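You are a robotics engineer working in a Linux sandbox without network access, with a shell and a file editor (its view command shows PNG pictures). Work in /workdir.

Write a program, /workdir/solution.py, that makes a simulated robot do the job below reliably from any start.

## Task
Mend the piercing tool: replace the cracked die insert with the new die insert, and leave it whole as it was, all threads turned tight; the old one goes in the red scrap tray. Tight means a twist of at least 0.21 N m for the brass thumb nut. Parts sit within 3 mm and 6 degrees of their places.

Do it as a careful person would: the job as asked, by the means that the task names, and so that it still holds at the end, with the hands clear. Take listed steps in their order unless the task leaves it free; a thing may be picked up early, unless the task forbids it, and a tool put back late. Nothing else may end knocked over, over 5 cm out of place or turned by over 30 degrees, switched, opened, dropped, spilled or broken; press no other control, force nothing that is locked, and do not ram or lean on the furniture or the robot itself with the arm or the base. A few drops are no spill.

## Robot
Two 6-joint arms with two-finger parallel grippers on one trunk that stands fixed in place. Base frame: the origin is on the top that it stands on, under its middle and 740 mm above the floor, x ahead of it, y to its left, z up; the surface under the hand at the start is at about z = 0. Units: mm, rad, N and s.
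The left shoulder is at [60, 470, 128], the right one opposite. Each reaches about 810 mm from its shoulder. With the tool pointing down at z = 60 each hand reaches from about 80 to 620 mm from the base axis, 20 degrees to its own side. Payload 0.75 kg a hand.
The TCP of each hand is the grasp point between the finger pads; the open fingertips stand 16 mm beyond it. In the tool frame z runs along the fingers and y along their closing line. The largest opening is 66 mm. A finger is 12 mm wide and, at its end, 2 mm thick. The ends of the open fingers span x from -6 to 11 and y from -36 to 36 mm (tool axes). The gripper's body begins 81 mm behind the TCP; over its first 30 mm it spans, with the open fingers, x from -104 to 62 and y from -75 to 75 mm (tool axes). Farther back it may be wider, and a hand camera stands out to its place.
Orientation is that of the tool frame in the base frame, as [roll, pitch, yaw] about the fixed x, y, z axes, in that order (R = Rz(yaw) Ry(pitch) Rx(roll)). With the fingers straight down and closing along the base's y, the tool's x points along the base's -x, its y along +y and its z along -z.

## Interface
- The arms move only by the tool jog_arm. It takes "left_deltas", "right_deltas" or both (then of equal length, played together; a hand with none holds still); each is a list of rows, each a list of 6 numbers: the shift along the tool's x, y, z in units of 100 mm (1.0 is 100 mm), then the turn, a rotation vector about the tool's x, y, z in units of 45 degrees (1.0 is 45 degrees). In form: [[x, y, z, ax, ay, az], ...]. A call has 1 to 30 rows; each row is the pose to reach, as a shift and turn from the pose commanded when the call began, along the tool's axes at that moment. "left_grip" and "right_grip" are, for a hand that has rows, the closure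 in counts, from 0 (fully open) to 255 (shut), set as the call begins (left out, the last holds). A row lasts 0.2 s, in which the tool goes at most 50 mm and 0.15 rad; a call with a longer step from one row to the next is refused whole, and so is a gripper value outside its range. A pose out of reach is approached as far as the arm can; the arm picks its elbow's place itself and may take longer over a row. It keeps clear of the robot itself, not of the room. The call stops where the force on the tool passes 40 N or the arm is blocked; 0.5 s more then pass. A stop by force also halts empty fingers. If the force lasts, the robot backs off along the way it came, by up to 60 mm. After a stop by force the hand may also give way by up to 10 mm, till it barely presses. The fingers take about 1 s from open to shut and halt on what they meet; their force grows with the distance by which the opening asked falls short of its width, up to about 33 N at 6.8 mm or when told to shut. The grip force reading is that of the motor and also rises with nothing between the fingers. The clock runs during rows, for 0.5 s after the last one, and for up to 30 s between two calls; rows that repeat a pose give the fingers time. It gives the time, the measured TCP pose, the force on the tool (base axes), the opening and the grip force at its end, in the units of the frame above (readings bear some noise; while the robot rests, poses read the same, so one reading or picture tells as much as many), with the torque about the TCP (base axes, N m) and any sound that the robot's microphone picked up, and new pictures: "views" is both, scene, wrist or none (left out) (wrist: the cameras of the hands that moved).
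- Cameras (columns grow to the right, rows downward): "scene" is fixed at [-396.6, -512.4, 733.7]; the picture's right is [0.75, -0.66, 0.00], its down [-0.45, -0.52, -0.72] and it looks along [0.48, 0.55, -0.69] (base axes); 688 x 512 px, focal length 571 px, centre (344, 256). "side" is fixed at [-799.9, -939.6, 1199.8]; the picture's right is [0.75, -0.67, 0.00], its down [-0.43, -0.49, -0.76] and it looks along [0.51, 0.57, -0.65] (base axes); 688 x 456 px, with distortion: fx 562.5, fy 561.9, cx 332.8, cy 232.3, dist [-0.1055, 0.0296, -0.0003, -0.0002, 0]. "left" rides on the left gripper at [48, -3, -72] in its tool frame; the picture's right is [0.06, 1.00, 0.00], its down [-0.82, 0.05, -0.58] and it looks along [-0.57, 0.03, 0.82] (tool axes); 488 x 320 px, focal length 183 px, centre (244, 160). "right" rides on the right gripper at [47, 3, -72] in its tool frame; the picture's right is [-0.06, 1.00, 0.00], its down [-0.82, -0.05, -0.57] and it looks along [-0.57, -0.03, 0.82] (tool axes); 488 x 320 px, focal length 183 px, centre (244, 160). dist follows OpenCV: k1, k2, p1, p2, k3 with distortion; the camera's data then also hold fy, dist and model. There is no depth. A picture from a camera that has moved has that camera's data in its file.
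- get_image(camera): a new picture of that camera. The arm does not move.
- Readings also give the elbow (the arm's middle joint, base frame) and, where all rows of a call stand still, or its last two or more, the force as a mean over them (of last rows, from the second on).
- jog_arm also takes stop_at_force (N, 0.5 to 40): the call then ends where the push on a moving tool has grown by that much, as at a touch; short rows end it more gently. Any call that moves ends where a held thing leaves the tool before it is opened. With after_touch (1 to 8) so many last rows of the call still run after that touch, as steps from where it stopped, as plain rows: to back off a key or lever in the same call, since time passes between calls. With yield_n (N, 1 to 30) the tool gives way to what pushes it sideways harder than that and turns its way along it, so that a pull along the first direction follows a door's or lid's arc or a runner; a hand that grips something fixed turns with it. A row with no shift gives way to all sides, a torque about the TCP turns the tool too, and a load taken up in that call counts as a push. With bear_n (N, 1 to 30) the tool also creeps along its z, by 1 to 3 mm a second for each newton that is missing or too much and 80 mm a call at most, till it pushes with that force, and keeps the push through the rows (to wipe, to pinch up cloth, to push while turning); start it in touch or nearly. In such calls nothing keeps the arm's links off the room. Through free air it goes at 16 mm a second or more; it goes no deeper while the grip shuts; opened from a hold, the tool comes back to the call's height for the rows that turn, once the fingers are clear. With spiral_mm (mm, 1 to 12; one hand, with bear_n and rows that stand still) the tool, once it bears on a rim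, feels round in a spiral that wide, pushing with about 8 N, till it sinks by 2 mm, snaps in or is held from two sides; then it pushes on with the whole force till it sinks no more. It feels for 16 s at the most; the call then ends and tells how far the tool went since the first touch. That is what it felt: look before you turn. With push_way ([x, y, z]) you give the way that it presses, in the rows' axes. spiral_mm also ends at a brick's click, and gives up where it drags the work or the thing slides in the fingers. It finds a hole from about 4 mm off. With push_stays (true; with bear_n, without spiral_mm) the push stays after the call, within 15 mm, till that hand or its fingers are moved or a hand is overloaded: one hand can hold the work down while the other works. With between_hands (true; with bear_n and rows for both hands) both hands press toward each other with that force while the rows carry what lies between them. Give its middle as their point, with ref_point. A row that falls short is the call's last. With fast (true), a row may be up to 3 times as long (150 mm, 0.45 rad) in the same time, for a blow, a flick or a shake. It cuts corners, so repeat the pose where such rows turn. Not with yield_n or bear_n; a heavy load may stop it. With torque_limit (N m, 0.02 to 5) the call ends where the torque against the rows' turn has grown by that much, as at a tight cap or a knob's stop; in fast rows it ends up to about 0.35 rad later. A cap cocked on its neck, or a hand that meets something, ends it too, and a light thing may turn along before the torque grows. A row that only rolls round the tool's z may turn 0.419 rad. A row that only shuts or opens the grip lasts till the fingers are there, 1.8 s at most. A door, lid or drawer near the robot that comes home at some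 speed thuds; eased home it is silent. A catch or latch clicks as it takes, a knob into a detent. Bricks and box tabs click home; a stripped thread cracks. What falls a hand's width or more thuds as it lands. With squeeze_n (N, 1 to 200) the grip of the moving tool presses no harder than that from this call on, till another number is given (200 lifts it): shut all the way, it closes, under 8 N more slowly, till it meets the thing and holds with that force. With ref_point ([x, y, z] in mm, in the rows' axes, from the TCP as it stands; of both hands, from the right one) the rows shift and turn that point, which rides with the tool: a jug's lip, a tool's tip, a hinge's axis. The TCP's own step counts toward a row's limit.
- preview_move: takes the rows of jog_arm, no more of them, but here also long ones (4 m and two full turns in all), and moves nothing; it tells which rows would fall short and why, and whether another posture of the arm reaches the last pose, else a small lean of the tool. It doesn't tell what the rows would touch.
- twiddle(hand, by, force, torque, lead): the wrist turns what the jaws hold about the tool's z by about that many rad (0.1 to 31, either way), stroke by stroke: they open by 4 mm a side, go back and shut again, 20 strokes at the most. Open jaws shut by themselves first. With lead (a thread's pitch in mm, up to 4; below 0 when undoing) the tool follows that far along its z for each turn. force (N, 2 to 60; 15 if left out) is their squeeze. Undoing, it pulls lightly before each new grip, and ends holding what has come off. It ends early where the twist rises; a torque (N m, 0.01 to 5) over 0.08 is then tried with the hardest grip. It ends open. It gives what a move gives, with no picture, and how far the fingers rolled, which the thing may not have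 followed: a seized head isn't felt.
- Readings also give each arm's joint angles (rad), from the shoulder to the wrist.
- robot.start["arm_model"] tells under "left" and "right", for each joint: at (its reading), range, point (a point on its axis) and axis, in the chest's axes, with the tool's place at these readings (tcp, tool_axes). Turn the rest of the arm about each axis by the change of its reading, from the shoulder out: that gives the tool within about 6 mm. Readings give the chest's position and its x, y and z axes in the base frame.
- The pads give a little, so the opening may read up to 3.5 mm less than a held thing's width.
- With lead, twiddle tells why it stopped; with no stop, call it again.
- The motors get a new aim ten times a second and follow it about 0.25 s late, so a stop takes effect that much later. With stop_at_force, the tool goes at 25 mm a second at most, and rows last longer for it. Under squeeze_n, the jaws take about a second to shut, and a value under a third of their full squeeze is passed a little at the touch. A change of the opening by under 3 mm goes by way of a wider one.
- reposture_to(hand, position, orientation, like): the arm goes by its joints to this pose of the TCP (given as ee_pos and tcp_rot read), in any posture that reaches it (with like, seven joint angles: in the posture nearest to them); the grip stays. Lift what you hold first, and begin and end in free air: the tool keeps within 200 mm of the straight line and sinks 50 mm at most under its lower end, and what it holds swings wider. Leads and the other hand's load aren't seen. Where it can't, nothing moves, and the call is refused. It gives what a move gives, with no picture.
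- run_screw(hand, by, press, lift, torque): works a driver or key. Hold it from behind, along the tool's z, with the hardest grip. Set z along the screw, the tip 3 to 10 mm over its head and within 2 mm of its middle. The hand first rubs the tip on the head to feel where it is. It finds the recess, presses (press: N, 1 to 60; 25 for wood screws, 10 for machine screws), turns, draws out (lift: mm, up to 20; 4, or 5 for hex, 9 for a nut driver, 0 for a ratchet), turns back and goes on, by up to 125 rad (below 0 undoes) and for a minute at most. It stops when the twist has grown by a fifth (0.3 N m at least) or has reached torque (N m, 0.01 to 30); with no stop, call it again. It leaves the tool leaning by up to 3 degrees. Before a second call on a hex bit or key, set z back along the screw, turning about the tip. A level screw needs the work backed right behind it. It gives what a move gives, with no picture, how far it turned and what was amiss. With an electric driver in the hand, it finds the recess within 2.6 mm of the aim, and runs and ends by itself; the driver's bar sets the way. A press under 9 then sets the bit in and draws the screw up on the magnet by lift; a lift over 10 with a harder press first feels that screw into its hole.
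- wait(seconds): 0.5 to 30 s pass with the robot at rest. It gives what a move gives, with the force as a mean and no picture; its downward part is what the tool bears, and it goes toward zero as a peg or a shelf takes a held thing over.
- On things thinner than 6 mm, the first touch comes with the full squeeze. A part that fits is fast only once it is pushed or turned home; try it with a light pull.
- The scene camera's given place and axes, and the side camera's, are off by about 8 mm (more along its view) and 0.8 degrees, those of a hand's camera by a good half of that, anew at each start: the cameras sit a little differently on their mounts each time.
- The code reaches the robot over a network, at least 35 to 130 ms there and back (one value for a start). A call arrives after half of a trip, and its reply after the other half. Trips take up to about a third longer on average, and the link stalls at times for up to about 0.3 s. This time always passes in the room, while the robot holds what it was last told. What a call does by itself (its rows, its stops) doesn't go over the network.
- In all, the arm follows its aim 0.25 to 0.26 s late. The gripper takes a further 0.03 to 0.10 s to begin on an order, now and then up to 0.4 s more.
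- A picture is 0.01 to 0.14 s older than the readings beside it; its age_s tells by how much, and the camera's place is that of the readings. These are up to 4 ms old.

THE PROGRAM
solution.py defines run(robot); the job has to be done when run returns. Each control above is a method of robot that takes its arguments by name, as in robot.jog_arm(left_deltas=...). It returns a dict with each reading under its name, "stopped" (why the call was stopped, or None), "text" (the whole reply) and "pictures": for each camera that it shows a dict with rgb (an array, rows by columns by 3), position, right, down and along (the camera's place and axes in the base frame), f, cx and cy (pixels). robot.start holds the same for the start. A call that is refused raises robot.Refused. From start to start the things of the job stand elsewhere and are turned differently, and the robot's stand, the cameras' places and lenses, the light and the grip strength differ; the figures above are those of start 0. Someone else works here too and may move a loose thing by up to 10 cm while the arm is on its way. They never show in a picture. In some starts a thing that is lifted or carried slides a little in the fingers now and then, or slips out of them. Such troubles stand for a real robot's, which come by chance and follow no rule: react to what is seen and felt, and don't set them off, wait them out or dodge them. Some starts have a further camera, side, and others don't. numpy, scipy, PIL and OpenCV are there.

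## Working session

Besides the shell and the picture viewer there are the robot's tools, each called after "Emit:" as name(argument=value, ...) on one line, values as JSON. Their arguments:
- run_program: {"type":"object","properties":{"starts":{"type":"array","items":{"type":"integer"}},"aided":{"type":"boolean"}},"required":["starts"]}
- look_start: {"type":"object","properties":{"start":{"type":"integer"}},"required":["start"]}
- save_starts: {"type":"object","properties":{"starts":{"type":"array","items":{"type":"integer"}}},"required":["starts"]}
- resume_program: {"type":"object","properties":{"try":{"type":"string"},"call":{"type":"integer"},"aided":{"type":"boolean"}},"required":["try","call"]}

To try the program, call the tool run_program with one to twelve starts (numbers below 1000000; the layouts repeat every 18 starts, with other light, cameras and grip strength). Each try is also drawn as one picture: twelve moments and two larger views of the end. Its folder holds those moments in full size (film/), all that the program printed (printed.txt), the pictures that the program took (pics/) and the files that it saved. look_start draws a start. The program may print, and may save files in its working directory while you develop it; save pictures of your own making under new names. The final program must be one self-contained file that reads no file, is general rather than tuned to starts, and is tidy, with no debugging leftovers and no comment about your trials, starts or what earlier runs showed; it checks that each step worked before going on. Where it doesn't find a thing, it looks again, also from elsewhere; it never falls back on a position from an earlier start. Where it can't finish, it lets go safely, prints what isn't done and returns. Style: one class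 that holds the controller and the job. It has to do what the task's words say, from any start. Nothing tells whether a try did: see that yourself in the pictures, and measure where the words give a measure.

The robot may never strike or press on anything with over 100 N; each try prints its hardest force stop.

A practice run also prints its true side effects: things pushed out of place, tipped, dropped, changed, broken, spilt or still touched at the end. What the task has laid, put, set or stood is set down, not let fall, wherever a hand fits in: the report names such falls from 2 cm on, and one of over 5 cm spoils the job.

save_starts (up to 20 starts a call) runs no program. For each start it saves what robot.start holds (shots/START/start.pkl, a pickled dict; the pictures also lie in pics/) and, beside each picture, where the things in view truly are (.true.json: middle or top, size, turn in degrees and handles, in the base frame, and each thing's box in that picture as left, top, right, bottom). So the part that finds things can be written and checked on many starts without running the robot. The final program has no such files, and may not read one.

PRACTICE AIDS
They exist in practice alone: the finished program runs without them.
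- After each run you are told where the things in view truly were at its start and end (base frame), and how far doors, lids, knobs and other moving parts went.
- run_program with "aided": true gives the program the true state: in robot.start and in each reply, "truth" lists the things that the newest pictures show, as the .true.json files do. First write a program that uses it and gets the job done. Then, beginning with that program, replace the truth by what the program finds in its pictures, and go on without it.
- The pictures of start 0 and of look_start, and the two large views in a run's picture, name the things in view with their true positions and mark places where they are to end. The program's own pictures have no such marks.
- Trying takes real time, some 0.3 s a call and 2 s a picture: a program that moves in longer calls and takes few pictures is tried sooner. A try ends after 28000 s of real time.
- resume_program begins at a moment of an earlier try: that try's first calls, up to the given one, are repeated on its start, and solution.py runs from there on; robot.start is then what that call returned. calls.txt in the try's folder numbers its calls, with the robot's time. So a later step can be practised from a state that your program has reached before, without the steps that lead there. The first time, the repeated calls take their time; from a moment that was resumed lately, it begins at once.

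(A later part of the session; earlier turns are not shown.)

```bash
cd /workdir && ls && wc -l src/*.py && cat src/a_geom.py src/b_fit.py
```

```text
__pycache__
chk.py
ck_nut.pkl
core.py
devlib.py
devx.py
dump.py
exp1.py
exp2.py
exp3.py
exp4.py
fing.py
finger.pkl
hand_obs.pkl
logs.py
mk.sh
mont.py
pics
rec.py
runs
shots
solution.py
src
start0
t1.py
t2.py
t3.py
t4.py
t5.py
t6.py
t7.py
v
  135 src/a_geom.py
  152 src/b_fit.py
   32 src/c_fingers.py
   50 src/d_arm.py
   15 src/e_parts.py
  176 src/g_control.py
  560 total
from types import SimpleNamespace as Record

import cv2
import numpy as np
from scipy.spatial import cKDTree
from scipy.spatial.transform import Rotation

DEG = np.pi / 180
UP = np.array([0.0, 0.0, 1.0])


# ---------------------------------------------------------------- poses (4 x 4, mm)

def pose(shift=(0, 0, 0), turn=(0, 0, 0)):
    T = np.eye(4)
    T[:3, :3] = cv2.Rodrigues(np.asarray(turn, float))[0]
    T[:3, 3] = shift
    return T


def flat(x, y, z=0.0, yaw=0.0):
    return pose((x, y, z), (0, 0, yaw))


def inv(T):
    out = np.eye(4)
    out[:3, :3] = T[:3, :3].T
    out[:3, 3] = -T[:3, :3].T @ T[:3, 3]
    return out


def six(T):
    """Shift and rotation vector of a pose."""
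    return np.r_[T[:3, 3], Rotation.from_matrix(T[:3, :3]).as_rotvec()]


def apply(T, points):
    return np.asarray(points, float) @ T[:3, :3].T + T[:3, 3]


def shifted(T, shift):
    return pose(shift) @ T


def yaw_of(T):
    return np.arctan2(T[1, 0], T[0, 0])


def wrap(angle, period=2 * np.pi):
    return (angle + period / 2) % period - period / 2


def norm(v):
    return np.linalg.norm(v, axis=-1)


def unit(v):
    return v / np.maximum(norm(v), 1e-9)[..., None]


# ---------------------------------------------------------------- shapes

SPACING = 1.5
ROUND = np.c_[np.cos(np.arange(16) * np.pi / 8), np.sin(np.arange(16) * np.pi / 8), np.zeros(16)]


def line(a, b, face1=(0, 0, 0), face2=(0, 0, 0), spacing=SPACING):
    """Edge samples, one a row: point, tangent and the normals of the two faces that meet there."""
    a, b = np.asarray(a, float), np.asarray(b, float)
    n = max(1, int(norm(b - a) / spacing))
    points = a + np.outer((np.arange(n) + 0.5) / n, b - a)
    return np.c_[points, np.tile(np.r_[unit(b - a), face1, face2], (n, 1))]


def ring(x, y, r, z, side=1, hole=False):
    n = int(max(16, 2 * np.pi * r / SPACING))
    angle = (np.arange(n) + 0.5) * 2 * np.pi / n
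    out = np.c_[np.cos(angle), np.sin(angle), np.zeros(n)]
    cap = np.tile(side * UP, (n, 1))
    return np.c_[r * out + (x, y, z), np.cross(UP, out), cap, -cap if hole else out]


def prism(corners, z0, z1):
    corners = np.c_[np.asarray(corners, float), np.zeros(len(corners))]
    ahead = np.roll(corners, -1, 0)
    normals = unit(np.cross(ahead - corners, UP))
    edges = []
    for a, b, n, before in zip(corners, ahead, normals, np.roll(normals, 1, 0)):
        edges += [line(a + z1 * UP, b + z1 * UP, UP, n), line(a + z0 * UP, b + z0 * UP, -UP, n),
                  line(a + z0 * UP, a + z1 * UP, before, n)]
    planes = np.r_[np.c_[normals, (normals * corners).sum(1)], [[0, 0, 1, z1], [0, 0, -1, -z0]]]
    return Record(edges=np.vstack(edges), solids=[planes], barrels=[])


def box(length, width, z0, z1, x=0.0):
    signs = np.array([[-1, -1], [1, -1], [1, 1], [-1, 1]])
    return prism(signs * (length / 2, width / 2) + (x, 0), z0, z1)


def cylinder(r, z0, z1, x=0.0):
    planes = np.r_[np.c_[ROUND, 0.98 * r + x * ROUND[:, 0]], [[0, 0, 1, z1], [0, 0, -1, -z0]]]
    return Record(edges=np.r_[ring(x, 0, r, z1), ring(x, 0, r, z0, -1)], solids=[planes],
                  barrels=[(x, r, z0, z1)])


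def hole(r, z, x=0.0):
    return Record(edges=ring(x, 0, r, z, hole=True), solids=[], barrels=[])


def join(*shapes):
    return Record(edges=np.vstack([s.edges for s in shapes]),
                  solids=[p for s in shapes for p in s.solids],
                  barrels=[b for s in shapes for b in s.barrels])


def moved(shape, x, z):
    shift = np.array([x, 0, z])
    return Record(edges=shape.edges + np.r_[shift, np.zeros(9)],
                  solids=[np.c_[p[:, :3], p[:, 3] + p[:, :3] @ shift] for p in shape.solids],
                  barrels=[(bx + x, r, z0 + z, z1 + z) for bx, r, z0, z1 in shape.barrels])


def hidden(solids, eye, points, margin):
    """Which points the convex solids, grown by the margin, hide from the eye."""
    out = np.zeros(len(points), bool)
    rays = points - eye
    for planes in solids:
        rate = rays @ planes[:, :3].T
        rate[np.abs(rate) < 1e-9] = 1e-9
        t = (planes[:, 3] + margin - planes[:, :3] @ eye) / rate
        enter = np.maximum(np.where(rate < 0, t, 0).max(1), 0)
        out |= enter < np.minimum(np.where(rate > 0, t, 1).min(1), 1)
    return out


# ---------------------------------------------------------------- fitting shapes to pictures

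def make_view(picture):
    rgb = np.ascontiguousarray(picture["rgb"], np.uint8)
    f, centre = picture["f"], np.array([picture["cx"], picture["cy"]]) - 0.5
    if picture.get("dist") is not None:
        ideal = np.array([[f, 0, centre[0]], [0, f, centre[1]], [0, 0, 1]])
        lens = ideal.copy()
        lens[1, 1] = picture.get("fy", f)
        maps = cv2.initUndistortRectifyMap(lens, np.array(picture["dist"], float), None, ideal,
                                           rgb.shape[1::-1], cv2.CV_32FC1)
        rgb = cv2.remap(rgb, *maps, cv2.INTER_CUBIC, borderMode=cv2.BORDER_REPLICATE)
    T = pose(picture["position"])
    axes = np.c_[picture["right"], picture["down"], picture["along"]]
    T[:3, :3] = Rotation.from_matrix(axes).as_matrix()
    image = cv2.GaussianBlur(rgb.astype(np.float32), (0, 0), 0.6)
    return Record(image=image, f=f, centre=centre, T=T, size=np.array(rgb.shape[1::-1]),
                  masked=np.zeros(rgb.shape[:2], bool))


def project(view, points):
    return view.f * points[..., :2] / np.maximum(points[..., 2:], 1.0) + view.centre


def sample(image, uv):
    uv = uv.astype(np.float32)
    return cv2.remap(image, uv[..., 0], uv[..., 1], cv2.INTER_LINEAR, borderMode=cv2.BORDER_REPLICATE)


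def in_sight(view, uv, border=3):
    inside = ((uv >= border) & (uv <= view.size - 1 - border)).all(-1)
    col, row = np.moveaxis(np.clip(np.round(uv), 0, view.size - 1).astype(int), -1, 0)
    return inside & ~view.masked[row, col]


def outline(view, shape, T, blockers=()):
    """The edge samples of a shape at T (camera frame) that the picture should show."""
    eye = inv(T)[:3, 3]
    edges = [shape.edges]
    for x, r, z0, z1 in shape.barrels:
        away = eye[:2] - (x, 0)
        if norm(away) > 1.05 * r:
            for sign in (-1, 1):
                angle = np.arctan2(away[1], away[0]) + sign * np.arccos(r / norm(away))
                foot = np.array([x + r * np.cos(angle), r * np.sin(angle), 0])
                edges.append(line(foot + z0 * UP, foot + z1 * UP))
    edges = np.vstack(edges)
    points = apply(T, edges[:, :3])
    edges = edges[(points[:, 2] > 8) & in_sight(view, project(view, points))]
    keep = ~hidden(shape.solids, eye, edges[:, :3], -0.05)
    for other, at in blockers:
        keep &= ~hidden(other.solids, inv(at)[:3, 3], apply(inv(at) @ T, edges[:, :3]), 1.0)
    edges = edges[keep]
    uv = project(view, apply(T, edges[:, :3]))
    along = project(view, apply(T, edges[:, :3] + edges[:, 3:6])) - uv
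    normal = unit(along[:, ::-1] * (1, -1))
    weight = np.minimum(norm(along) * SPACING / 2, 1.0)
    sight = eye - edges[:, :3]
    crease = ((edges[:, 6:9] * sight).sum(1) > 0) & ((edges[:, 9:] * sight).sum(1) > 0)
    if len(uv):
        i, j = cKDTree(uv).query_pairs(2.8, output_type="ndarray").T
        twin = (np.abs((normal[i] * normal[j]).sum(1)) > 0.9) & (
            norm(np.cross(edges[j, :3] - edges[i, :3], edges[i, 3:6])) > 1.2)
        for a, b in ((i[twin], j[twin]), (j[twin], i[twin])):
            weight[np.unique(a[crease[a] | ~crease[b]])] *= 0.1
    return Record(points=edges[:, :3], uv=uv, normal=normal, weight=weight, crease=crease)


def find_edges(view, seen, reach):
    """Offset (pixels, along the normal) and strength of the likeliest edge near each sample."""
    steps = np.arange(-reach - 1, reach + 1.01, 0.5)
    spots = seen.uv[:, None] + steps[:, None] * seen.normal[:, None]
    along = (seen.normal[:, ::-1] * (1, -1))[:, None]
    profile = sum(sample(view.image, spots + k * along) for k in (-0.8, 0, 0.8)) / 3
    slope = norm(profile[:, 2:] - profile[:, :-2])
    left, mid, right, steps = slope[:, :-2], slope[:, 1:-1], slope[:, 2:], steps[2:-2]
    merit = ((mid >= left) & (mid > right)) * np.sqrt(mid) * np.exp(-0.7 * (steps / reach) ** 2)
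    pick = (np.arange(len(mid)), merit.argmax(1))
    bend = np.minimum(left[pick] - 2 * mid[pick] + right[pick], -1e-6)
    offset = steps[pick[1]] + 0.25 * np.clip((left[pick] - right[pick]) / bend, -1, 1)
    return offset, mid[pick] * (merit[pick] > 0)


def fit(view, shape, T, pivot, spread, blockers=(), begin=None, reaches=(5, 3, 2, 1.5)):
    """Refine the pose T of a shape in the camera frame on the picture's edges.

    The change is a shift and turn in the frame `pivot`, with standard deviations `spread`."""
    local = inv(pivot) @ T
    change = np.zeros(6) if begin is None else six(inv(pivot) @ begin @ inv(local))
    prior = np.diag(1 / np.asarray(spread, float) ** 2)
    result = Record(T=T, score=0.0, support=0.0, change=change, info=prior)
    for reach in reaches:
        seen = outline(view, shape, pivot @ pose(change[:3], change[3:]) @ local, blockers)
        if len(seen.uv) < 12:
            return result
        offset, strength = find_edges(view, seen, reach)
        found = seen.uv + offset[:, None] * seen.normal
        trust = seen.weight * np.clip((strength - 2.5) / 12, 0, 1)
        points = apply(local, seen.points)
        for width in (1.3 * reach, reach, 0.7 * reach):
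            turned = apply(pose(turn=change[3:]), points)
            at = apply(pivot, turned + change[:3])
            miss = ((found - project(view, at)) * seen.normal).sum(1)
            pull = np.c_[seen.normal, -(seen.normal * at[:, :2]).sum(1) / at[:, 2]]
            pull = (view.f * pull / at[:, 2:]) @ pivot[:3, :3]
            J = np.c_[pull, np.cross(turned, pull)]
            w = trust * np.clip(1 - (miss / width) ** 2, 0, 1) ** 2 / (0.4 * reach) ** 2
            info = J.T @ (w[:, None] * J)
            change = change + np.linalg.solve(info + prior, J.T @ (w * miss) - prior @ change)
    good = np.clip((strength - 3) / 4, 0, 1) * np.clip(2.5 - np.abs(miss) / 0.4, 0, 1)
    share = seen.weight * np.where(seen.crease, 0.4, 1.0)
    return Record(T=pivot @ pose(change[:3], change[3:]) @ local, score=share @ good / share.sum(),
                  support=seen.weight @ good, change=change, info=info)


def slide_search(view, shape, T, reach, rolls=(0,), blockers=(), count=3):
    """Poses near T, by turns of the camera alone, whose outline lies best on the picture's edges."""
    seen = outline(view, shape, T, blockers)
    if len(seen.uv) < 12:
        return []
    every = slice(None, None, 1 + len(seen.uv) // 250)
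    weight = (seen.weight * np.where(seen.crease, 0.4, 1.0))[every]
    soft = cv2.GaussianBlur(view.image, (0, 0), 0.8)
    gx, gy = (cv2.Sobel(soft, cv2.CV_32F, *d, scale=0.125) for d in ((1, 0), (0, 1)))
    maps = []
    for angle in np.arange(8) * np.pi / 8:
        across = norm(np.float32(np.cos(angle)) * gx + np.float32(np.sin(angle)) * gy)
        maps.append(across / (across + 10))
    maps = [np.maximum(maps[k] - maps[k - 4], 0) * ~view.masked for k in range(8)]
    maps = [np.pad(cv2.GaussianBlur(m, (0, 0), 1.2), reach) for m in maps]
    rays = apply(T, seen.points[every])
    middle = unit(weight @ unit(rays))
    slant = np.arctan2(seen.normal[every, 1], seen.normal[every, 0])
    span = 2 * reach + 1
    peaks = []
    for roll in rolls:
        spin = pose(turn=roll * middle)
        uv = np.clip(np.round(project(view, apply(spin, rays))), 0, view.size - 1).astype(int)
        total = np.zeros((span, span), np.float32)
        for (col, row), k, w in zip(uv, np.round((slant + roll) * 8 / np.pi).astype(int) % 8, weight):
            total += np.float32(w) * maps[k][row:row + span, col:col + span]
        for row, col in np.argwhere(total == cv2.dilate(total, np.ones((7, 7), np.uint8)))[:400]:
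            peaks.append((total[row, col], np.array([col, row]) - reach, spin))
    chosen, poses = [], []
    for _, shift, spin in sorted(peaks, key=lambda peak: -peak[0]):
        if len(poses) < count and all(norm(shift - other) > 4 for other in chosen):
            aim = unit(np.r_[project(view, middle * 100) + shift - view.centre, view.f])
            chosen.append(shift)
            poses.append(pose(turn=np.cross(middle, aim)) @ spin @ T)
    return poses
```

```bash
cd /workdir && cat src/c_fingers.py src/d_arm.py src/e_parts.py src/g_control.py
```

```text
# ---------------------------------------------------------------- the fingers as the hand camera sees them

FINGER_EDGES = np.array([
    [[10.88, 0.07, 16.19], [2.16, -0.04, 16.04]],
    [[-1.00, -0.09, 16.88], [-25.66, 6.72, -51.11]],
    [[8.45, 2.08, 15.69], [18.36, 23.30, -33.14]],
    [[12.33, 6.51, -45.03], [19.94, 7.41, -53.15]],
    [[19.59, 7.87, -55.11], [6.37, 7.74, -55.18]],
    [[-16.62, 24.56, -48.03], [-12.30, 23.08, -37.08]]])
FINGER_HULLS = [
    np.array([[10.5, 0.5, 16], [0, 0.5, 16], [9, 2, 16], [-36, 10.5, -82], [21, 29, -46], [0, 45, -70]]),
    np.array([[23, 6, -40], [26.5, 8, -46], [24, 24, -41], [20, 40, -50], [-10, 20, -80], [0, 45, -70]])]


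def on_finger(points, side, opening):
    return points * (1, side, 1) + (0, side * opening / 2, 0)


def finger_shape(opening):
    edges = [line(*on_finger(edge, side, opening), spacing=1.0) for edge in FINGER_EDGES for side in (-1, 1)]
    return Record(edges=np.vstack(edges), solids=[], barrels=[])


def mask_fingers(view, mount, opening):
    mask = np.zeros(view.masked.shape, np.uint8)
    for hull in FINGER_HULLS:
        for side in (-1, 1):
            uv = project(view, apply(inv(mount), on_finger(hull, side, opening)))
            cv2.fillConvexPoly(mask, cv2.convexHull(np.round(uv).astype(np.int32)), 1)
    view.masked = cv2.dilate(mask, np.ones((7, 7), np.uint8)) > 0


# ---------------------------------------------------------------- arm kinematics

JOINTS = [0, 1, 3, 4, 5, 6]
ROW_UNITS = np.r_[[100.0] * 3, [np.pi / 4] * 3]


def make_chain(start, hand):
    model = start["arm_model"][hand]
    chest = np.round(start["chest position"])
    tcp = pose(model["tcp"] + chest)
    tcp[:3, :3] = Rotation.from_matrix(np.transpose(model["tool_axes"])).as_matrix()
    return Record(at=np.array(model["at"])[JOINTS], limits=np.array(model["range"])[JOINTS], tcp=tcp,
                  points=np.array(model["point"])[JOINTS] + chest, axes=unit(np.array(model["axis"])[JOINTS]))


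def forward(chain, q):
    """Tool pose, Jacobian and the joints' places at the joint angles q."""
    T, points, axes = np.eye(4), np.zeros((6, 3)), np.zeros((6, 3))
    for j, (point, axis, angle) in enumerate(zip(chain.points, chain.axes, q - chain.at)):
        points[j], axes[j] = apply(T, point), T[:3, :3] @ axis
        step = pose(turn=axis * angle)
        step[:3, 3] = point - step[:3, :3] @ point
        T = T @ step
    T = T @ chain.tcp
    return T, np.c_[np.cross(axes, T[:3, 3] - points), axes].T, points


def difference(goal, T):
    """Shift and turn, in base axes, that lead from T to the goal."""
    return np.r_[goal[:3, 3] - T[:3, 3], Rotation.from_matrix(goal[:3, :3] @ T[:3, :3].T).as_rotvec()]


def nudged(T, change):
    """The pose T after a shift and a turn about its origin, both in base axes."""
    out = pose(turn=change[3:]) @ T
    out[:3, 3] = T[:3, 3] + change[:3]
    return out


def solve_joints(chain, goal, q):
    """Joint angles near q that reach the goal, or None."""
    for _ in range(25):
        T, J, _ = forward(chain, q)
        step = np.linalg.lstsq(J, difference(goal, T), rcond=None)[0]
        q = q + step * min(1, 0.6 / max(np.abs(step).max(), 1e-9))
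        if np.abs(step).max() < 2e-3:
            return q
    return None


# ---------------------------------------------------------------- the things (origin under the middle)

STUDS = (-55.0, 55.0)
DOWELS = (-18.0, 18.0)
HEXAGON = 12.65 * np.c_[np.cos(np.arange(0.5, 6) * np.pi / 3), np.sin(np.arange(0.5, 6) * np.pi / 3)]
BASE = join(box(160, 89.7, 0, 23.5),
            *[box(22.4, 24.4, 0, 6, x) for x in (-91.2, 91.2)], *[hole(4.2, 9.5, x) for x in (-92.2, 92.2)],
            *[cylinder(11, 23.5, 47, x) for x in STUDS], *[cylinder(3.8, 47, 72, x) for x in STUDS])
INSERT = join(box(56, 36, 0, 18), hole(4.8, 18), *[hole(2.8, 18, x) for x in DOWELS])
PLATE = join(box(140, 36, 0, 12), hole(5, 12), *[hole(4.5, 12, x) for x in STUDS])
NUT = join(cylinder(9, 0, 5.7), cylinder(14.6, 5.7, 15.1), hole(4.2, 16))
PUNCH = join(cylinder(4.5, 0, 15), cylinder(10.3, 15, 31.4), prism(HEXAGON, 31.4, 47.4))
HOLDER = join(box(50, 50, 0, 19.6), hole(6, 19.6))


# ---------------------------------------------------------------- controller and job

FINGERS_DOWN = pose(turn=(np.pi, 0, 0))
FINGERTIP = 16.0
DEAD_BAND = np.array([4.0, 16.5, 8.0, 4.5, 5.3, 5.5]) / 1000
POSE_SPREAD = np.r_[[0.025, 0.012, 0.012, 0.05, 0.025, 0.08], [0.4] * 3, [0.004] * 3, [3.0] * 3]
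DRIFT_SPREAD = np.r_[[0.5] * 3, [0.003] * 3]
MOUNT_SPREAD = [3, 3, 6, 0.005, 0.005, 0.005]


def hand_at(x, y, z, yaw, lean=0.0):
    """Fingers down, the tool's x (the camera's side) toward the yaw; a lean tips the camera's view down."""
    return flat(x, y, z, yaw) @ FINGERS_DOWN @ pose(turn=(0, lean, 0))


class Mender:
    def __init__(self, robot):
        self.robot = robot
        self.arms = [self.make_arm(name) for name in ("left", "right")]
        self.note(robot.start)
        for arm in self.arms:
            arm.nominal = arm.mount = inv(arm.read) @ make_view(robot.start["pictures"][arm.name]).T
        self.tool = None
        self.parts = []

    def make_arm(self, name):
        chain = make_chain(self.robot.start, name)
        spread = np.r_[POSE_SPREAD, DRIFT_SPREAD]
        return Record(name=name, chain=chain, shoulder=chain.points[1], read=chain.tcp, slack=np.zeros(6),
                      errors=np.zeros(len(spread)), doubt=np.diag(spread ** 2), mounts=[], load=None)

    # ------------------------------------------------------------ readings

    def note(self, reply):
        for arm in self.arms:
            read = pose(reply[arm.name + "_ee_pos"])
            read[:3, :3] = Rotation.from_euler("xyz", reply[arm.name + "_tcp_rot"]).as_matrix()
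            travel = norm(difference(read, arm.read) * (1, 1, 1, 60, 60, 60))
            keep = np.r_[np.ones(len(POSE_SPREAD)), np.full(6, np.exp(-travel / 80))]
            arm.errors = arm.errors * keep
            arm.doubt = arm.doubt * np.outer(keep, keep) + np.diag(
                (1 - keep ** 2) * np.r_[POSE_SPREAD, DRIFT_SPREAD] ** 2)
            angles = np.array(reply[arm.name + "_joint angles"])[JOINTS]
            exact = solve_joints(arm.chain, read, angles)
            arm.read, arm.q = read, angles if exact is None else exact
            arm.opening = reply[arm.name + "_opening"]
            arm.force = np.array(reply[arm.name + "_contact_force"])
        return reply

    def error_map(self, arm, q):
        """How joint offsets, the camera's mount, the stand and drift put the hand off its reading."""
        T, J, _ = forward(arm.chain, q)
        return np.c_[J, np.kron(np.eye(2), T[:3, :3]), np.eye(6)[:, :3], np.eye(6)]

    def tcp(self, arm):
        """Where the hand truly is."""
        return nudged(arm.read, self.error_map(arm, arm.q) @ arm.errors)

    # ------------------------------------------------------------ moving

    def wrist_turn(self, arm, T):
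        home = arm.shoulder - T[:3, 3]
        return wrap(yaw_of(T) - np.arctan2(home[1], home[0]))

    def straight(self, arm, start, goal, step):
        """Poses along a line, turning the way that keeps the wrist within its range."""
        turn = wrap(yaw_of(goal) - yaw_of(start))
        turn += 2 * np.pi * round((self.wrist_turn(arm, goal) - self.wrist_turn(arm, start) - turn) / (2 * np.pi))
        lean = six(inv(start) @ flat(0, 0, 0, -turn) @ goal)[3:]
        shift = goal[:3, 3] - start[:3, 3]
        n = int(np.ceil(max(norm(shift) / step, np.hypot(turn, norm(lean)) / 0.105, 1)))
        return [nudged(start @ pose(turn=lean * k / n), np.r_[shift, 0, 0, turn] * k / n) for k in range(1, n + 1)]

    def follow(self, arm, path, opening=None, ease=0.5, ramp=0, **options):
        """Lead the true hand along the poses, feeding each joint's dead band forward."""
        reply = None
        for first in range(0, len(path), 24):
            commanded = forward(arm.chain, arm.q + arm.slack)[0]
            q, slack, turned_at, aims = arm.q, arm.slack, arm.q, []
            for goal in path[first:first + 24]:
                ahead = solve_joints(arm.chain, nudged(goal, -self.error_map(arm, q) @ arm.errors), q)
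                if ahead is None:
                    raise RuntimeError("a pose is out of the %s arm's reach" % arm.name)
                way = np.sign(ahead - q)
                turned_at = np.where(way * slack < 0, q, turned_at)
                slack = slack + np.clip(np.abs(ahead - q) / 0.0006, 0, 1) * (way * DEAD_BAND - slack)
                q = ahead
                aims.append(q + slack)
            aims = [aims[0] + (arm.q + arm.slack - aims[0]) * 0.5 ** (k + 1) for k in range(ramp)] + aims
            eased = ease * slack * (first + 24 >= len(path))
            aims += [aims[-1], aims[-1], aims[-1] - eased]
            rows = [six(inv(commanded) @ forward(arm.chain, aim)[0]) / ROW_UNITS for aim in aims]
            reply = self.jog(arm, rows, opening, **options)
            if reply["stopped"]:
                break
            dragged = np.clip((arm.q - turned_at) * np.sign(slack) / 0.003, 0, 1)
            behind = np.clip(q + slack - arm.q, -DEAD_BAND, DEAD_BAND)
            arm.slack = dragged * slack + (1 - dragged) * behind - eased
        return reply

    def jog(self, arm, rows, opening=None, **options):
        options[arm.name + "_deltas"] = np.asarray(rows, float).tolist()
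        if opening is not None:
            options[arm.name + "_grip"] = int(np.clip(round(255 * (1 - opening / 66)), 0, 255))
        reply = self.note(self.robot.jog_arm(**options))
        if reply["stopped"]:
            arm.slack = np.zeros(6)
        return reply

    def move(self, arm, *goals, step=28.0, **options):
        path = [self.tcp(arm)]
        for goal in goals:
            path += self.straight(arm, path[-1], goal, step)
        return self.follow(arm, path[1:], **options)

    def settle(self, arm, goal, within=0.4, tries=3):
        for _ in range(tries):
            miss = difference(goal, self.tcp(arm))
            if norm(miss * (1, 1, 0.4, 25, 25, 25)) < within:
                return
            self.move(arm, goal)

    def grip(self, arm, opening, **options):
        return self.jog(arm, np.zeros((2, 6)), opening, **options)

    # ------------------------------------------------------------ seeing with the hands

    def calibrate(self, arm, view):
        """Find from the open fingers how the camera sits on the hand."""
        found = fit(view, finger_shape(arm.opening), inv(arm.nominal), np.eye(4), MOUNT_SPREAD,
                    reaches=(24, 16, 10, 6, 4, 2, 1.5))
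        if found.score > 0.75:
            arm.mounts.append(six(inv(found.T @ arm.nominal)))
            change = np.median(arm.mounts, 0)
            arm.mount = arm.nominal @ pose(change[:3], change[3:])

    def assembly(self):
        return join(BASE, *[moved(part.shape, *part.seat) for part in self.parts
                            if part.seated and part.shape is not PUNCH])

    def look(self, arm):
        """Take a picture with a hand's camera; where it shows the tool, it tells the hand's true pose."""
        view = make_view(self.robot.get_image(camera=arm.name)["pictures"][arm.name])
        if len(arm.mounts) < 5 and arm.opening > 60:
            self.calibrate(arm, view)
        mask_fingers(view, arm.mount, arm.opening)
        hand = self.tcp(arm)
        view.T, view.located = hand @ arm.mount, False
        H = self.error_map(arm, arm.q)
        spread = 2.5 * np.sqrt(np.diag(H @ arm.doubt @ H.T)) + 2 * DRIFT_SPREAD
        shape, T, pivot = self.assembly(), inv(view.T) @ self.tool, inv(view.T) @ pose(hand[:3, 3])
        blockers = self.blockers(view, [part for part in self.parts if not part.seated or part.shape is PUNCH])
        found = fit(view, shape, T, pivot, spread, blockers)
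        if found.score < 0.7:
            for begin in slide_search(view, shape, T, 40, (-0.07, 0, 0.07), blockers):
                other = fit(view, shape, T, pivot, spread, blockers, begin, (8, 6, 4, 3, 2, 1.5))
                found = max(found, other, key=lambda one: one.score)
        view.found = found
        if found.score > 0.6 and found.support > 60:
            view.T, view.located = self.tool @ inv(found.T), True
            noise = np.linalg.inv(0.3 * found.info + np.diag(0.01 / spread ** 2)) + np.diag(DRIFT_SPREAD ** 2) / 10
            gain = arm.doubt @ H.T @ np.linalg.inv(H @ arm.doubt @ H.T + noise)
            view.miss = difference(view.T @ inv(arm.mount), hand)
            arm.errors = arm.errors + gain @ view.miss
            arm.doubt = arm.doubt - gain @ H @ arm.doubt
        return view

    def place_of(self, part):
        for arm in self.arms:
            if arm.load is part:
                return self.tcp(arm) @ part.in_hand
        return part.T

    def blockers(self, view, parts):
        return [(part.shape, inv(view.T) @ self.place_of(part)) for part in parts if part.T is not None]
```

```bash
cd /workdir && cat mk.sh rec.py devx.py core.py logs.py mont.py; ls exp*.py; cat exp3.py 2>/dev/null; cat exp2.py
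```

```text
cd /workdir; cat src/*.py rec.py devx.py $1 > solution.py; python3 -m py_compile solution.py
import pickle as _pk, atexit as _ae
class Rec:
    """development wrapper: logs every call and reply (pictures without pixels)"""
    def __init__(s,robot):
        s._r=robot; s.start=robot.start; s.Refused=robot.Refused; s._f=open('log.pkl','wb'); s.count=0; s._put('start',{},robot.start)
    def _put(s,name,kw,r):
        r=dict(r); r['pictures']={c:{k:v for k,v in p.items() if k!='rgb'} for c,p in r.get('pictures',{}).items()}
        _pk.dump((s.count,name,kw,r),s._f); s._f.flush()
    def __getattr__(s,name):
        def call(**kw):
            s.count+=1
            r=getattr(s._r,name)(**kw); s._put(name,kw,r); s.last=r; return r
        return call
np.set_printoptions(precision=1, suppress=True, linewidth=220)
K6=np.array([1,1,1,57.3,57.3,57.3])
_log=open('dev.txt','w')
def say(*a): print(*a,file=_log,flush=True)
class X(Mender):
    def __init__(s,robot):
        s.truth=robot.start.get('truth',[]); super().__init__(robot)
    def note(s,r):
        super().note(r)
        if r.get('truth'): s.truth=r['truth']
        ex=[l for l in r['text'].split('\n') if not l.startswith(('left_','right_','chest','t:','truth','left joints','right joints','stops so'))]
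        if ex: say('   #',s.robot.count,ex)
        return r
    def state(s,arm,tag):
        T=inv(s.tool)@s.tcp(arm); say(s.robot.count,tag,arm.name[0],T[:3,3],'z-axis',T[:2,2]*57.3,'yaw %.1f'%(yaw_of(T)/DEG),'F',arm.force,'open',arm.opening,'slack',arm.slack*1000)
    def move(s,arm,*g,**k):
        r=super().move(arm,*g,**k); say('  ',s.robot.count,'move',(inv(s.tool)@g[-1])[:3,3],'miss',difference(s.tcp(arm),g[-1])*K6,'F',arm.force); return r
    def look(s,arm):
        v=super().look(arm); say('  ',s.robot.count,'look %.2f %d'%(v.found.score,v.found.support),v.miss*K6 if v.located else None)
        _pk.dump((s.robot.count,arm.name,v.T,v.located,arm.mount,arm.opening,s.tool,s.tcp(arm)),s.vf); s.vf.flush(); return v
    vf=open('views.pkl','wb')
    def tell(s,*names):
        for t in s.robot.last.get('truth',[]):
            if 'centre' in t and any(n in t['name'] for n in names): say('     truth',t['name'],apply(inv(s.tool),t['centre']),t['yaw'],t['tilt'])
    def setup(s):
        t=[t for t in s.truth if t['name']=='stripper plate'][0]; s.tool=flat(*t['centre'][:2],0,t['yaw']*DEG)
        P=lambda sh,x,z:Record(shape=sh,seat=(x,z),seated=True,T=s.tool@flat(x,0,z))
        s.punch,s.plate,s.old=P(PUNCH,0,44),P(PLATE,0,47),P(INSERT,0,25); s.nuts=[P(NUT,x,59) for x in STUDS]
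        s.parts=[s.punch,s.plate,s.old]+s.nuts
    def at(s,x,y,z,yaw,lean=0): return s.tool@hand_at(x,y,z,yaw*DEG,lean*DEG)
    def save(s,name): _pk.dump({k:v for k,v in s.__dict__.items() if k!='robot'},open(f'/workdir/ck_{name}.pkl','wb')); say('CHECKPOINT',name,s.robot.count)
    def restore(s,name):
        s.__dict__.update(_pk.load(open(f'/workdir/ck_{name}.pkl','rb')))
        s.punch.shape,s.plate.shape,s.old.shape=PUNCH,PLATE,INSERT
        for n in s.nuts: n.shape=NUT
import glob
for _f in sorted(glob.glob('/workdir/src/*.py')): exec(compile(open(_f).read(),_f,'exec'))
from logs import *
from mont import mont
def canvas(view,k=2,gam=0.7):
    im=(255*(np.clip(view.image,0,255)/255)**gam).astype('u1')[:,:,::-1]
    return cv2.resize(im,None,fx=k,fy=k,interpolation=cv2.INTER_CUBIC)
def dots(im,uv,k=2,col=(0,255,0)):
    for u,v in np.round((np.asarray(uv)+0.5)*k-0.5).astype(int):
        if 0<=u<im.shape[1] and 0<=v<im.shape[0]: im[v,u]=col
def readpose(r,h):
    T=pose(r[h+'_ee_pos']); T[:3,:3]=Rotation.from_euler('xyz',r[h+'_tcp_rot']).as_matrix(); return T
def nominal(h):
    s=1 if h=='right' else -1
    cam=pose([47.4,2.8*s,-71.7]); r=np.array([-.06*s,.998,0]); a=np.array([-.574,-.0345*s,.818])
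    cam[:3,:3]=Rotation.from_matrix(np.c_[r,np.cross(a,r),a]).as_matrix(); return cam
def calib(views,h):
    M=[]
    for v in views:
        f=fit(v,finger_shape(66),inv(nominal(h)),np.eye(4),[3,3,6,.005,.005,.005],reaches=(24,16,10,6,4,2,1.5)); M.append(six(inv(nominal(h))@inv(f.T)))
    m=np.median(M,0); return nominal(h)@pose(m[:3],m[3:]),np.array(M)
def fitdims(build,P,items,keys,its=3,fitf=False):
    """items: Records with view,T,blockers; refines dims P (dict) and the poses"""
    for it in range(its):
        H=np.zeros((len(keys)+1,)*2); g=np.zeros(len(keys)+1); sh=build(P); res=[]
        alts=[build({**P,k:P[k]+1e-4}) for k in keys]
        for o in items:
            f=fit(o.view,sh,o.T,o.T,[30,30,30,.3,.3,.3],o.blockers,reaches=(3,2,1.5)); o.T=f.T; o.score=f.score
            seen=outline(o.view,sh,o.T,o.blockers); dist,idx=cKDTree(sh.edges[:,:3]).query(seen.points); ok=dist<1e-6
            reach=3 if it<its-2 else 1.5
            off,st=find_edges(o.view,seen,reach); w=ok*seen.weight*np.clip((st-2.5)/12,0,1)/(1+(off/(0.35*reach))**2)
            d=lambda pts,T=o.T:((project(o.view,apply(T,pts))-seen.uv)*seen.normal).sum(1)/1e-4*ok
            A=np.array([d(a.edges[idx,:3]) if len(a.edges)==len(sh.edges) else 0*off for a in alts]+[((seen.uv-o.view.centre)*seen.normal).sum(1)/o.view.f*fitf]).T
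            B=np.array([d(seen.points,o.T@pose(e[:3],e[3:])) for e in 1e-4*np.eye(6)]).T
            Q=np.linalg.solve(B.T@(w[:,None]*B)+1e-6*np.eye(6),B.T@(w[:,None]*np.c_[A,off])); R=np.c_[A,off]-B@Q
            H+=R[:,:-1].T@(w[:,None]*R[:,:-1]); g+=R[:,:-1].T@(w*R[:,-1]); res.append(np.median(abs(off[w>.3])))
        H+=np.eye(len(H))*.05; step=np.linalg.solve(H,g)
        for k,s in zip(keys,step): P[k]+=s
        for o in items: o.view.f+=step[-1]
    sd=.4*np.sqrt(np.diag(np.linalg.inv(H)))
    print(' '.join(f'{k}={P[k]:.2f}({s:.2f})' for k,s in zip(keys,sd)),'f',round(items[0].view.f,2),'res',np.median(res).round(3),'scores',np.percentile([o.score for o in items],[0,10,50,100]))
    return P
import pickle,cv2,glob,os,re,numpy as np
np.set_printoptions(precision=2,suppress=True,linewidth=220)
def rundir(run):
    run=str(run)
    if os.path.isdir(run): return run
    a,_,b=run.partition(':')
    return glob.glob(f'/workdir/runs/{int(a):03d}_'+(f'start{b}' if b else '*'))[0]
def load(run):
    run=rundir(run); L=[]
    with open(run+'/log.pkl','rb') as f:
        while True:
            try: L.append(pickle.load(f))
            except (EOFError,pickle.UnpicklingError): break
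    for cam in ('left','right','scene','side'):
        files=sorted(glob.glob(f'{run}/pics/*_{cam}.png'),key=lambda f:[int(x) for x in re.findall(r'\d+',os.path.basename(f))])
        E=[e for e in L if cam in e[3]['pictures']]
        if len(E)!=len(files): print('picture count differs',cam,len(E),len(files)); files=files[len(files)-len(E):] if len(files)>len(E) else [None]*(len(E)-len(files))+files
        for e,f in zip(E,files): e[3]['pictures'][cam]['file']=f
    return L
def pic(run,entry,cam):
    p=dict(entry[3]['pictures'][cam]); p['rgb']=cv2.imread(p['file'])[:,:,::-1].copy(); return p
import cv2,sys,numpy as np
def mont(ims,cols=2,k=1.0,out='v/a.png'):
    ims=[cv2.resize(i,None,fx=k,fy=k,interpolation=cv2.INTER_CUBIC if k>1 else cv2.INTER_AREA) if k!=1 else i for i in ims]
    H=max(i.shape[0] for i in ims);W=max(i.shape[1] for i in ims)
    ims=[np.pad(i,((0,H-i.shape[0]),(0,W-i.shape[1]),(0,0))) for i in ims]
    while len(ims)%cols: ims.append(ims[0]*0)
    cv2.imwrite(out,np.vstack([np.hstack(ims[i:i+cols]) for i in range(0,len(ims),cols)]))
if __name__=='__main__':
    ims=[]
    for f in sys.argv[3:]:
        i=cv2.imread(f); cv2.putText(i,f.split('/')[-1][:-4],(3,12),0,0.4,(0,200,0),1); ims.append(i)
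    mont(ims,int(sys.argv[1]),float(sys.argv[2]))
def plot(ys,W=760,H=150,cols=None,title=''):
    """ys: list of series; first sets the scale"""
    im=np.full((H,W,3),255,'u1'); lo,hi=min(np.min(y) for y in ys),max(np.max(y) for y in ys); hi+=1e-9
    Y=lambda y:(H-8-(np.asarray(y)-lo)/(hi-lo)*(H-16)).astype(int)
    cv2.line(im,(0,int(Y(0))),(W,int(Y(0))),(200,200,200))
    for y,c in zip(ys,[(0,0,0),(0,170,0),(200,0,200),(0,140,255)]):
        X=np.linspace(40,W-5,len(y)).astype(int); cv2.polylines(im,[np.c_[X,Y(y)].astype('i4')],False,c,1,cv2.LINE_AA)
    if cols is not None:
        for x,y,c in zip(X,Y(ys[0]),cols): cv2.circle(im,(int(x),int(y)),2,(0,0,255) if c>0 else (255,0,0) if c<0 else (160,160,160),-1)
    cv2.putText(im,f'{hi:.1f} {title}',(0,10),0,.4,(0,0,0)); cv2.putText(im,f'{lo:.1f}',(0,H-3),0,.4,(0,0,0)); im[-1]=0
    return im
exp1.py
exp2.py
exp3.py
exp4.py
def run(robot):
    s=X(Rec(robot)); s.setup(); L,R=s.arms
    for a in s.arms: s.calibrate(a,make_view(robot.start['pictures'][a.name]))
    s.move(L,shifted(s.tcp(L),(-50,30,40)),s.at(-230,0,260,180))
    s.move(R,shifted(s.tcp(R),(-50,-20,30)),s.at(60,0,170,0)); s.look(R)
    s.move(R,s.at(0,0,135,0)); s.look(R)
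    s.move(R,s.at(0,0,115,0),opening=45); s.look(R)
    g=s.at(0,0,94,0); s.move(R,g,step=8); s.settle(R,g); s.look(R)
    s.grip(R,0); s.state(R,'gripped'); s.look(R); s.tell('punch')
    s.punch.seated=False; R.load=s.punch; s.punch.in_hand=inv(s.tcp(R))@s.punch.T
    s.move(R,s.at(0,0,115,0),step=4); s.look(R); s.tell('punch')
    s.move(R,s.at(0,0,140,0),step=10); s.look(R); s.tell('punch')
    g=s.at(200,70,75,0); s.move(R,s.at(200,70,140,0),g); s.settle(R,g); s.look(R); s.tell('punch')
    s.move(R,s.at(200,70,53,0),step=3); s.state(R,'in holder'); s.look(R); s.tell('punch')
    s.grip(R,45); R.load=None; s.punch.T=s.tool@flat(200,70,5)
    s.move(R,s.at(200,70,120,0),step=12); s.look(R); s.tell('punch')
    s.move(R,s.at(55,0,120,0),opening=50); s.look(R)
    g=s.at(55,0,78,0); s.move(R,g,step=8); s.settle(R,g); s.look(R); s.settle(R,g); s.state(R,'at nut'); s.save('nut')
    for k in range(3):
        r=s.note(s.robot.twiddle(hand='right',by=-31,lead=-1.25,force=25)); s.state(R,'twiddled t=%.0f'%r['t']); s.look(R); s.tell('nut')
        if R.opening<32: break
def run(robot):
    robot=Rec(robot); d=Dev(robot)
    c=np.array(d.truth(name='stripper plate')[0]['centre']); c[2]=0
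    rng=np.random.default_rng(int(robot.start['left_ee_pos'][1]*10))
    for h,sg in(('left',1),('right',-1)):
        p,_=d.pose(h); d.goto(h,[p[0]-80,p[1]+sg*60,310],down(0),n=1)
        d.goto(h,[200,sg*300,260],down(0),n=1)
    for h,sg in(('left',1),('right',-1)):
        d.goto(h,[330,sg*420,200],down(0),n=1)
        d.goto(h,[330,sg*420,60],down(0,25),n=1)
        for g in (0,45,90,135,180,220):
            d.jog(h,[0,0,0],grip=g,views='wrist')
        d.goto(h,[300,sg*400,200],down(0),n=1,grip=0)
        d.goto(h,[200,sg*300,220],down(0),n=1)
        for k in range(14):
            P=c+[rng.uniform(-40,40),sg*rng.uniform(-30,130),rng.uniform(135,190)]
            d.goto(h,P,down(-sg*rng.uniform(-20,190),rng.uniform(-1,1)*(12 if k%3==2 else 0)),n=1,hold=2,views='wrist')
        d.goto(h,c+[0,sg*55,160],down(-sg*90),n=1,hold=2,views='wrist')
        for ax,st in ((0,1.5),(1,2),(2,3)):
            for n,s in ((4,1),(8,-1),(8,1),(4,-1)):
                for i in range(n):
                    v=np.zeros(3); v[ax]=s*st; d.jog(h,v,**({'views':'wrist'} if (i==n-1 and n==8) else {}))
        for ax in range(3):
            for n,s in ((3,1),(6,-1),(3,1)):
                for i in range(n):
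                    v=np.zeros(3); v[ax]=s*0.012; d.jog(h,[0,0,0],Rot.from_rotvec(v).as_matrix())
        for i in range(4): d.note(robot.wait(seconds=2),h)
        d.goto(h,[200,sg*300,260],down(0),n=1)
```

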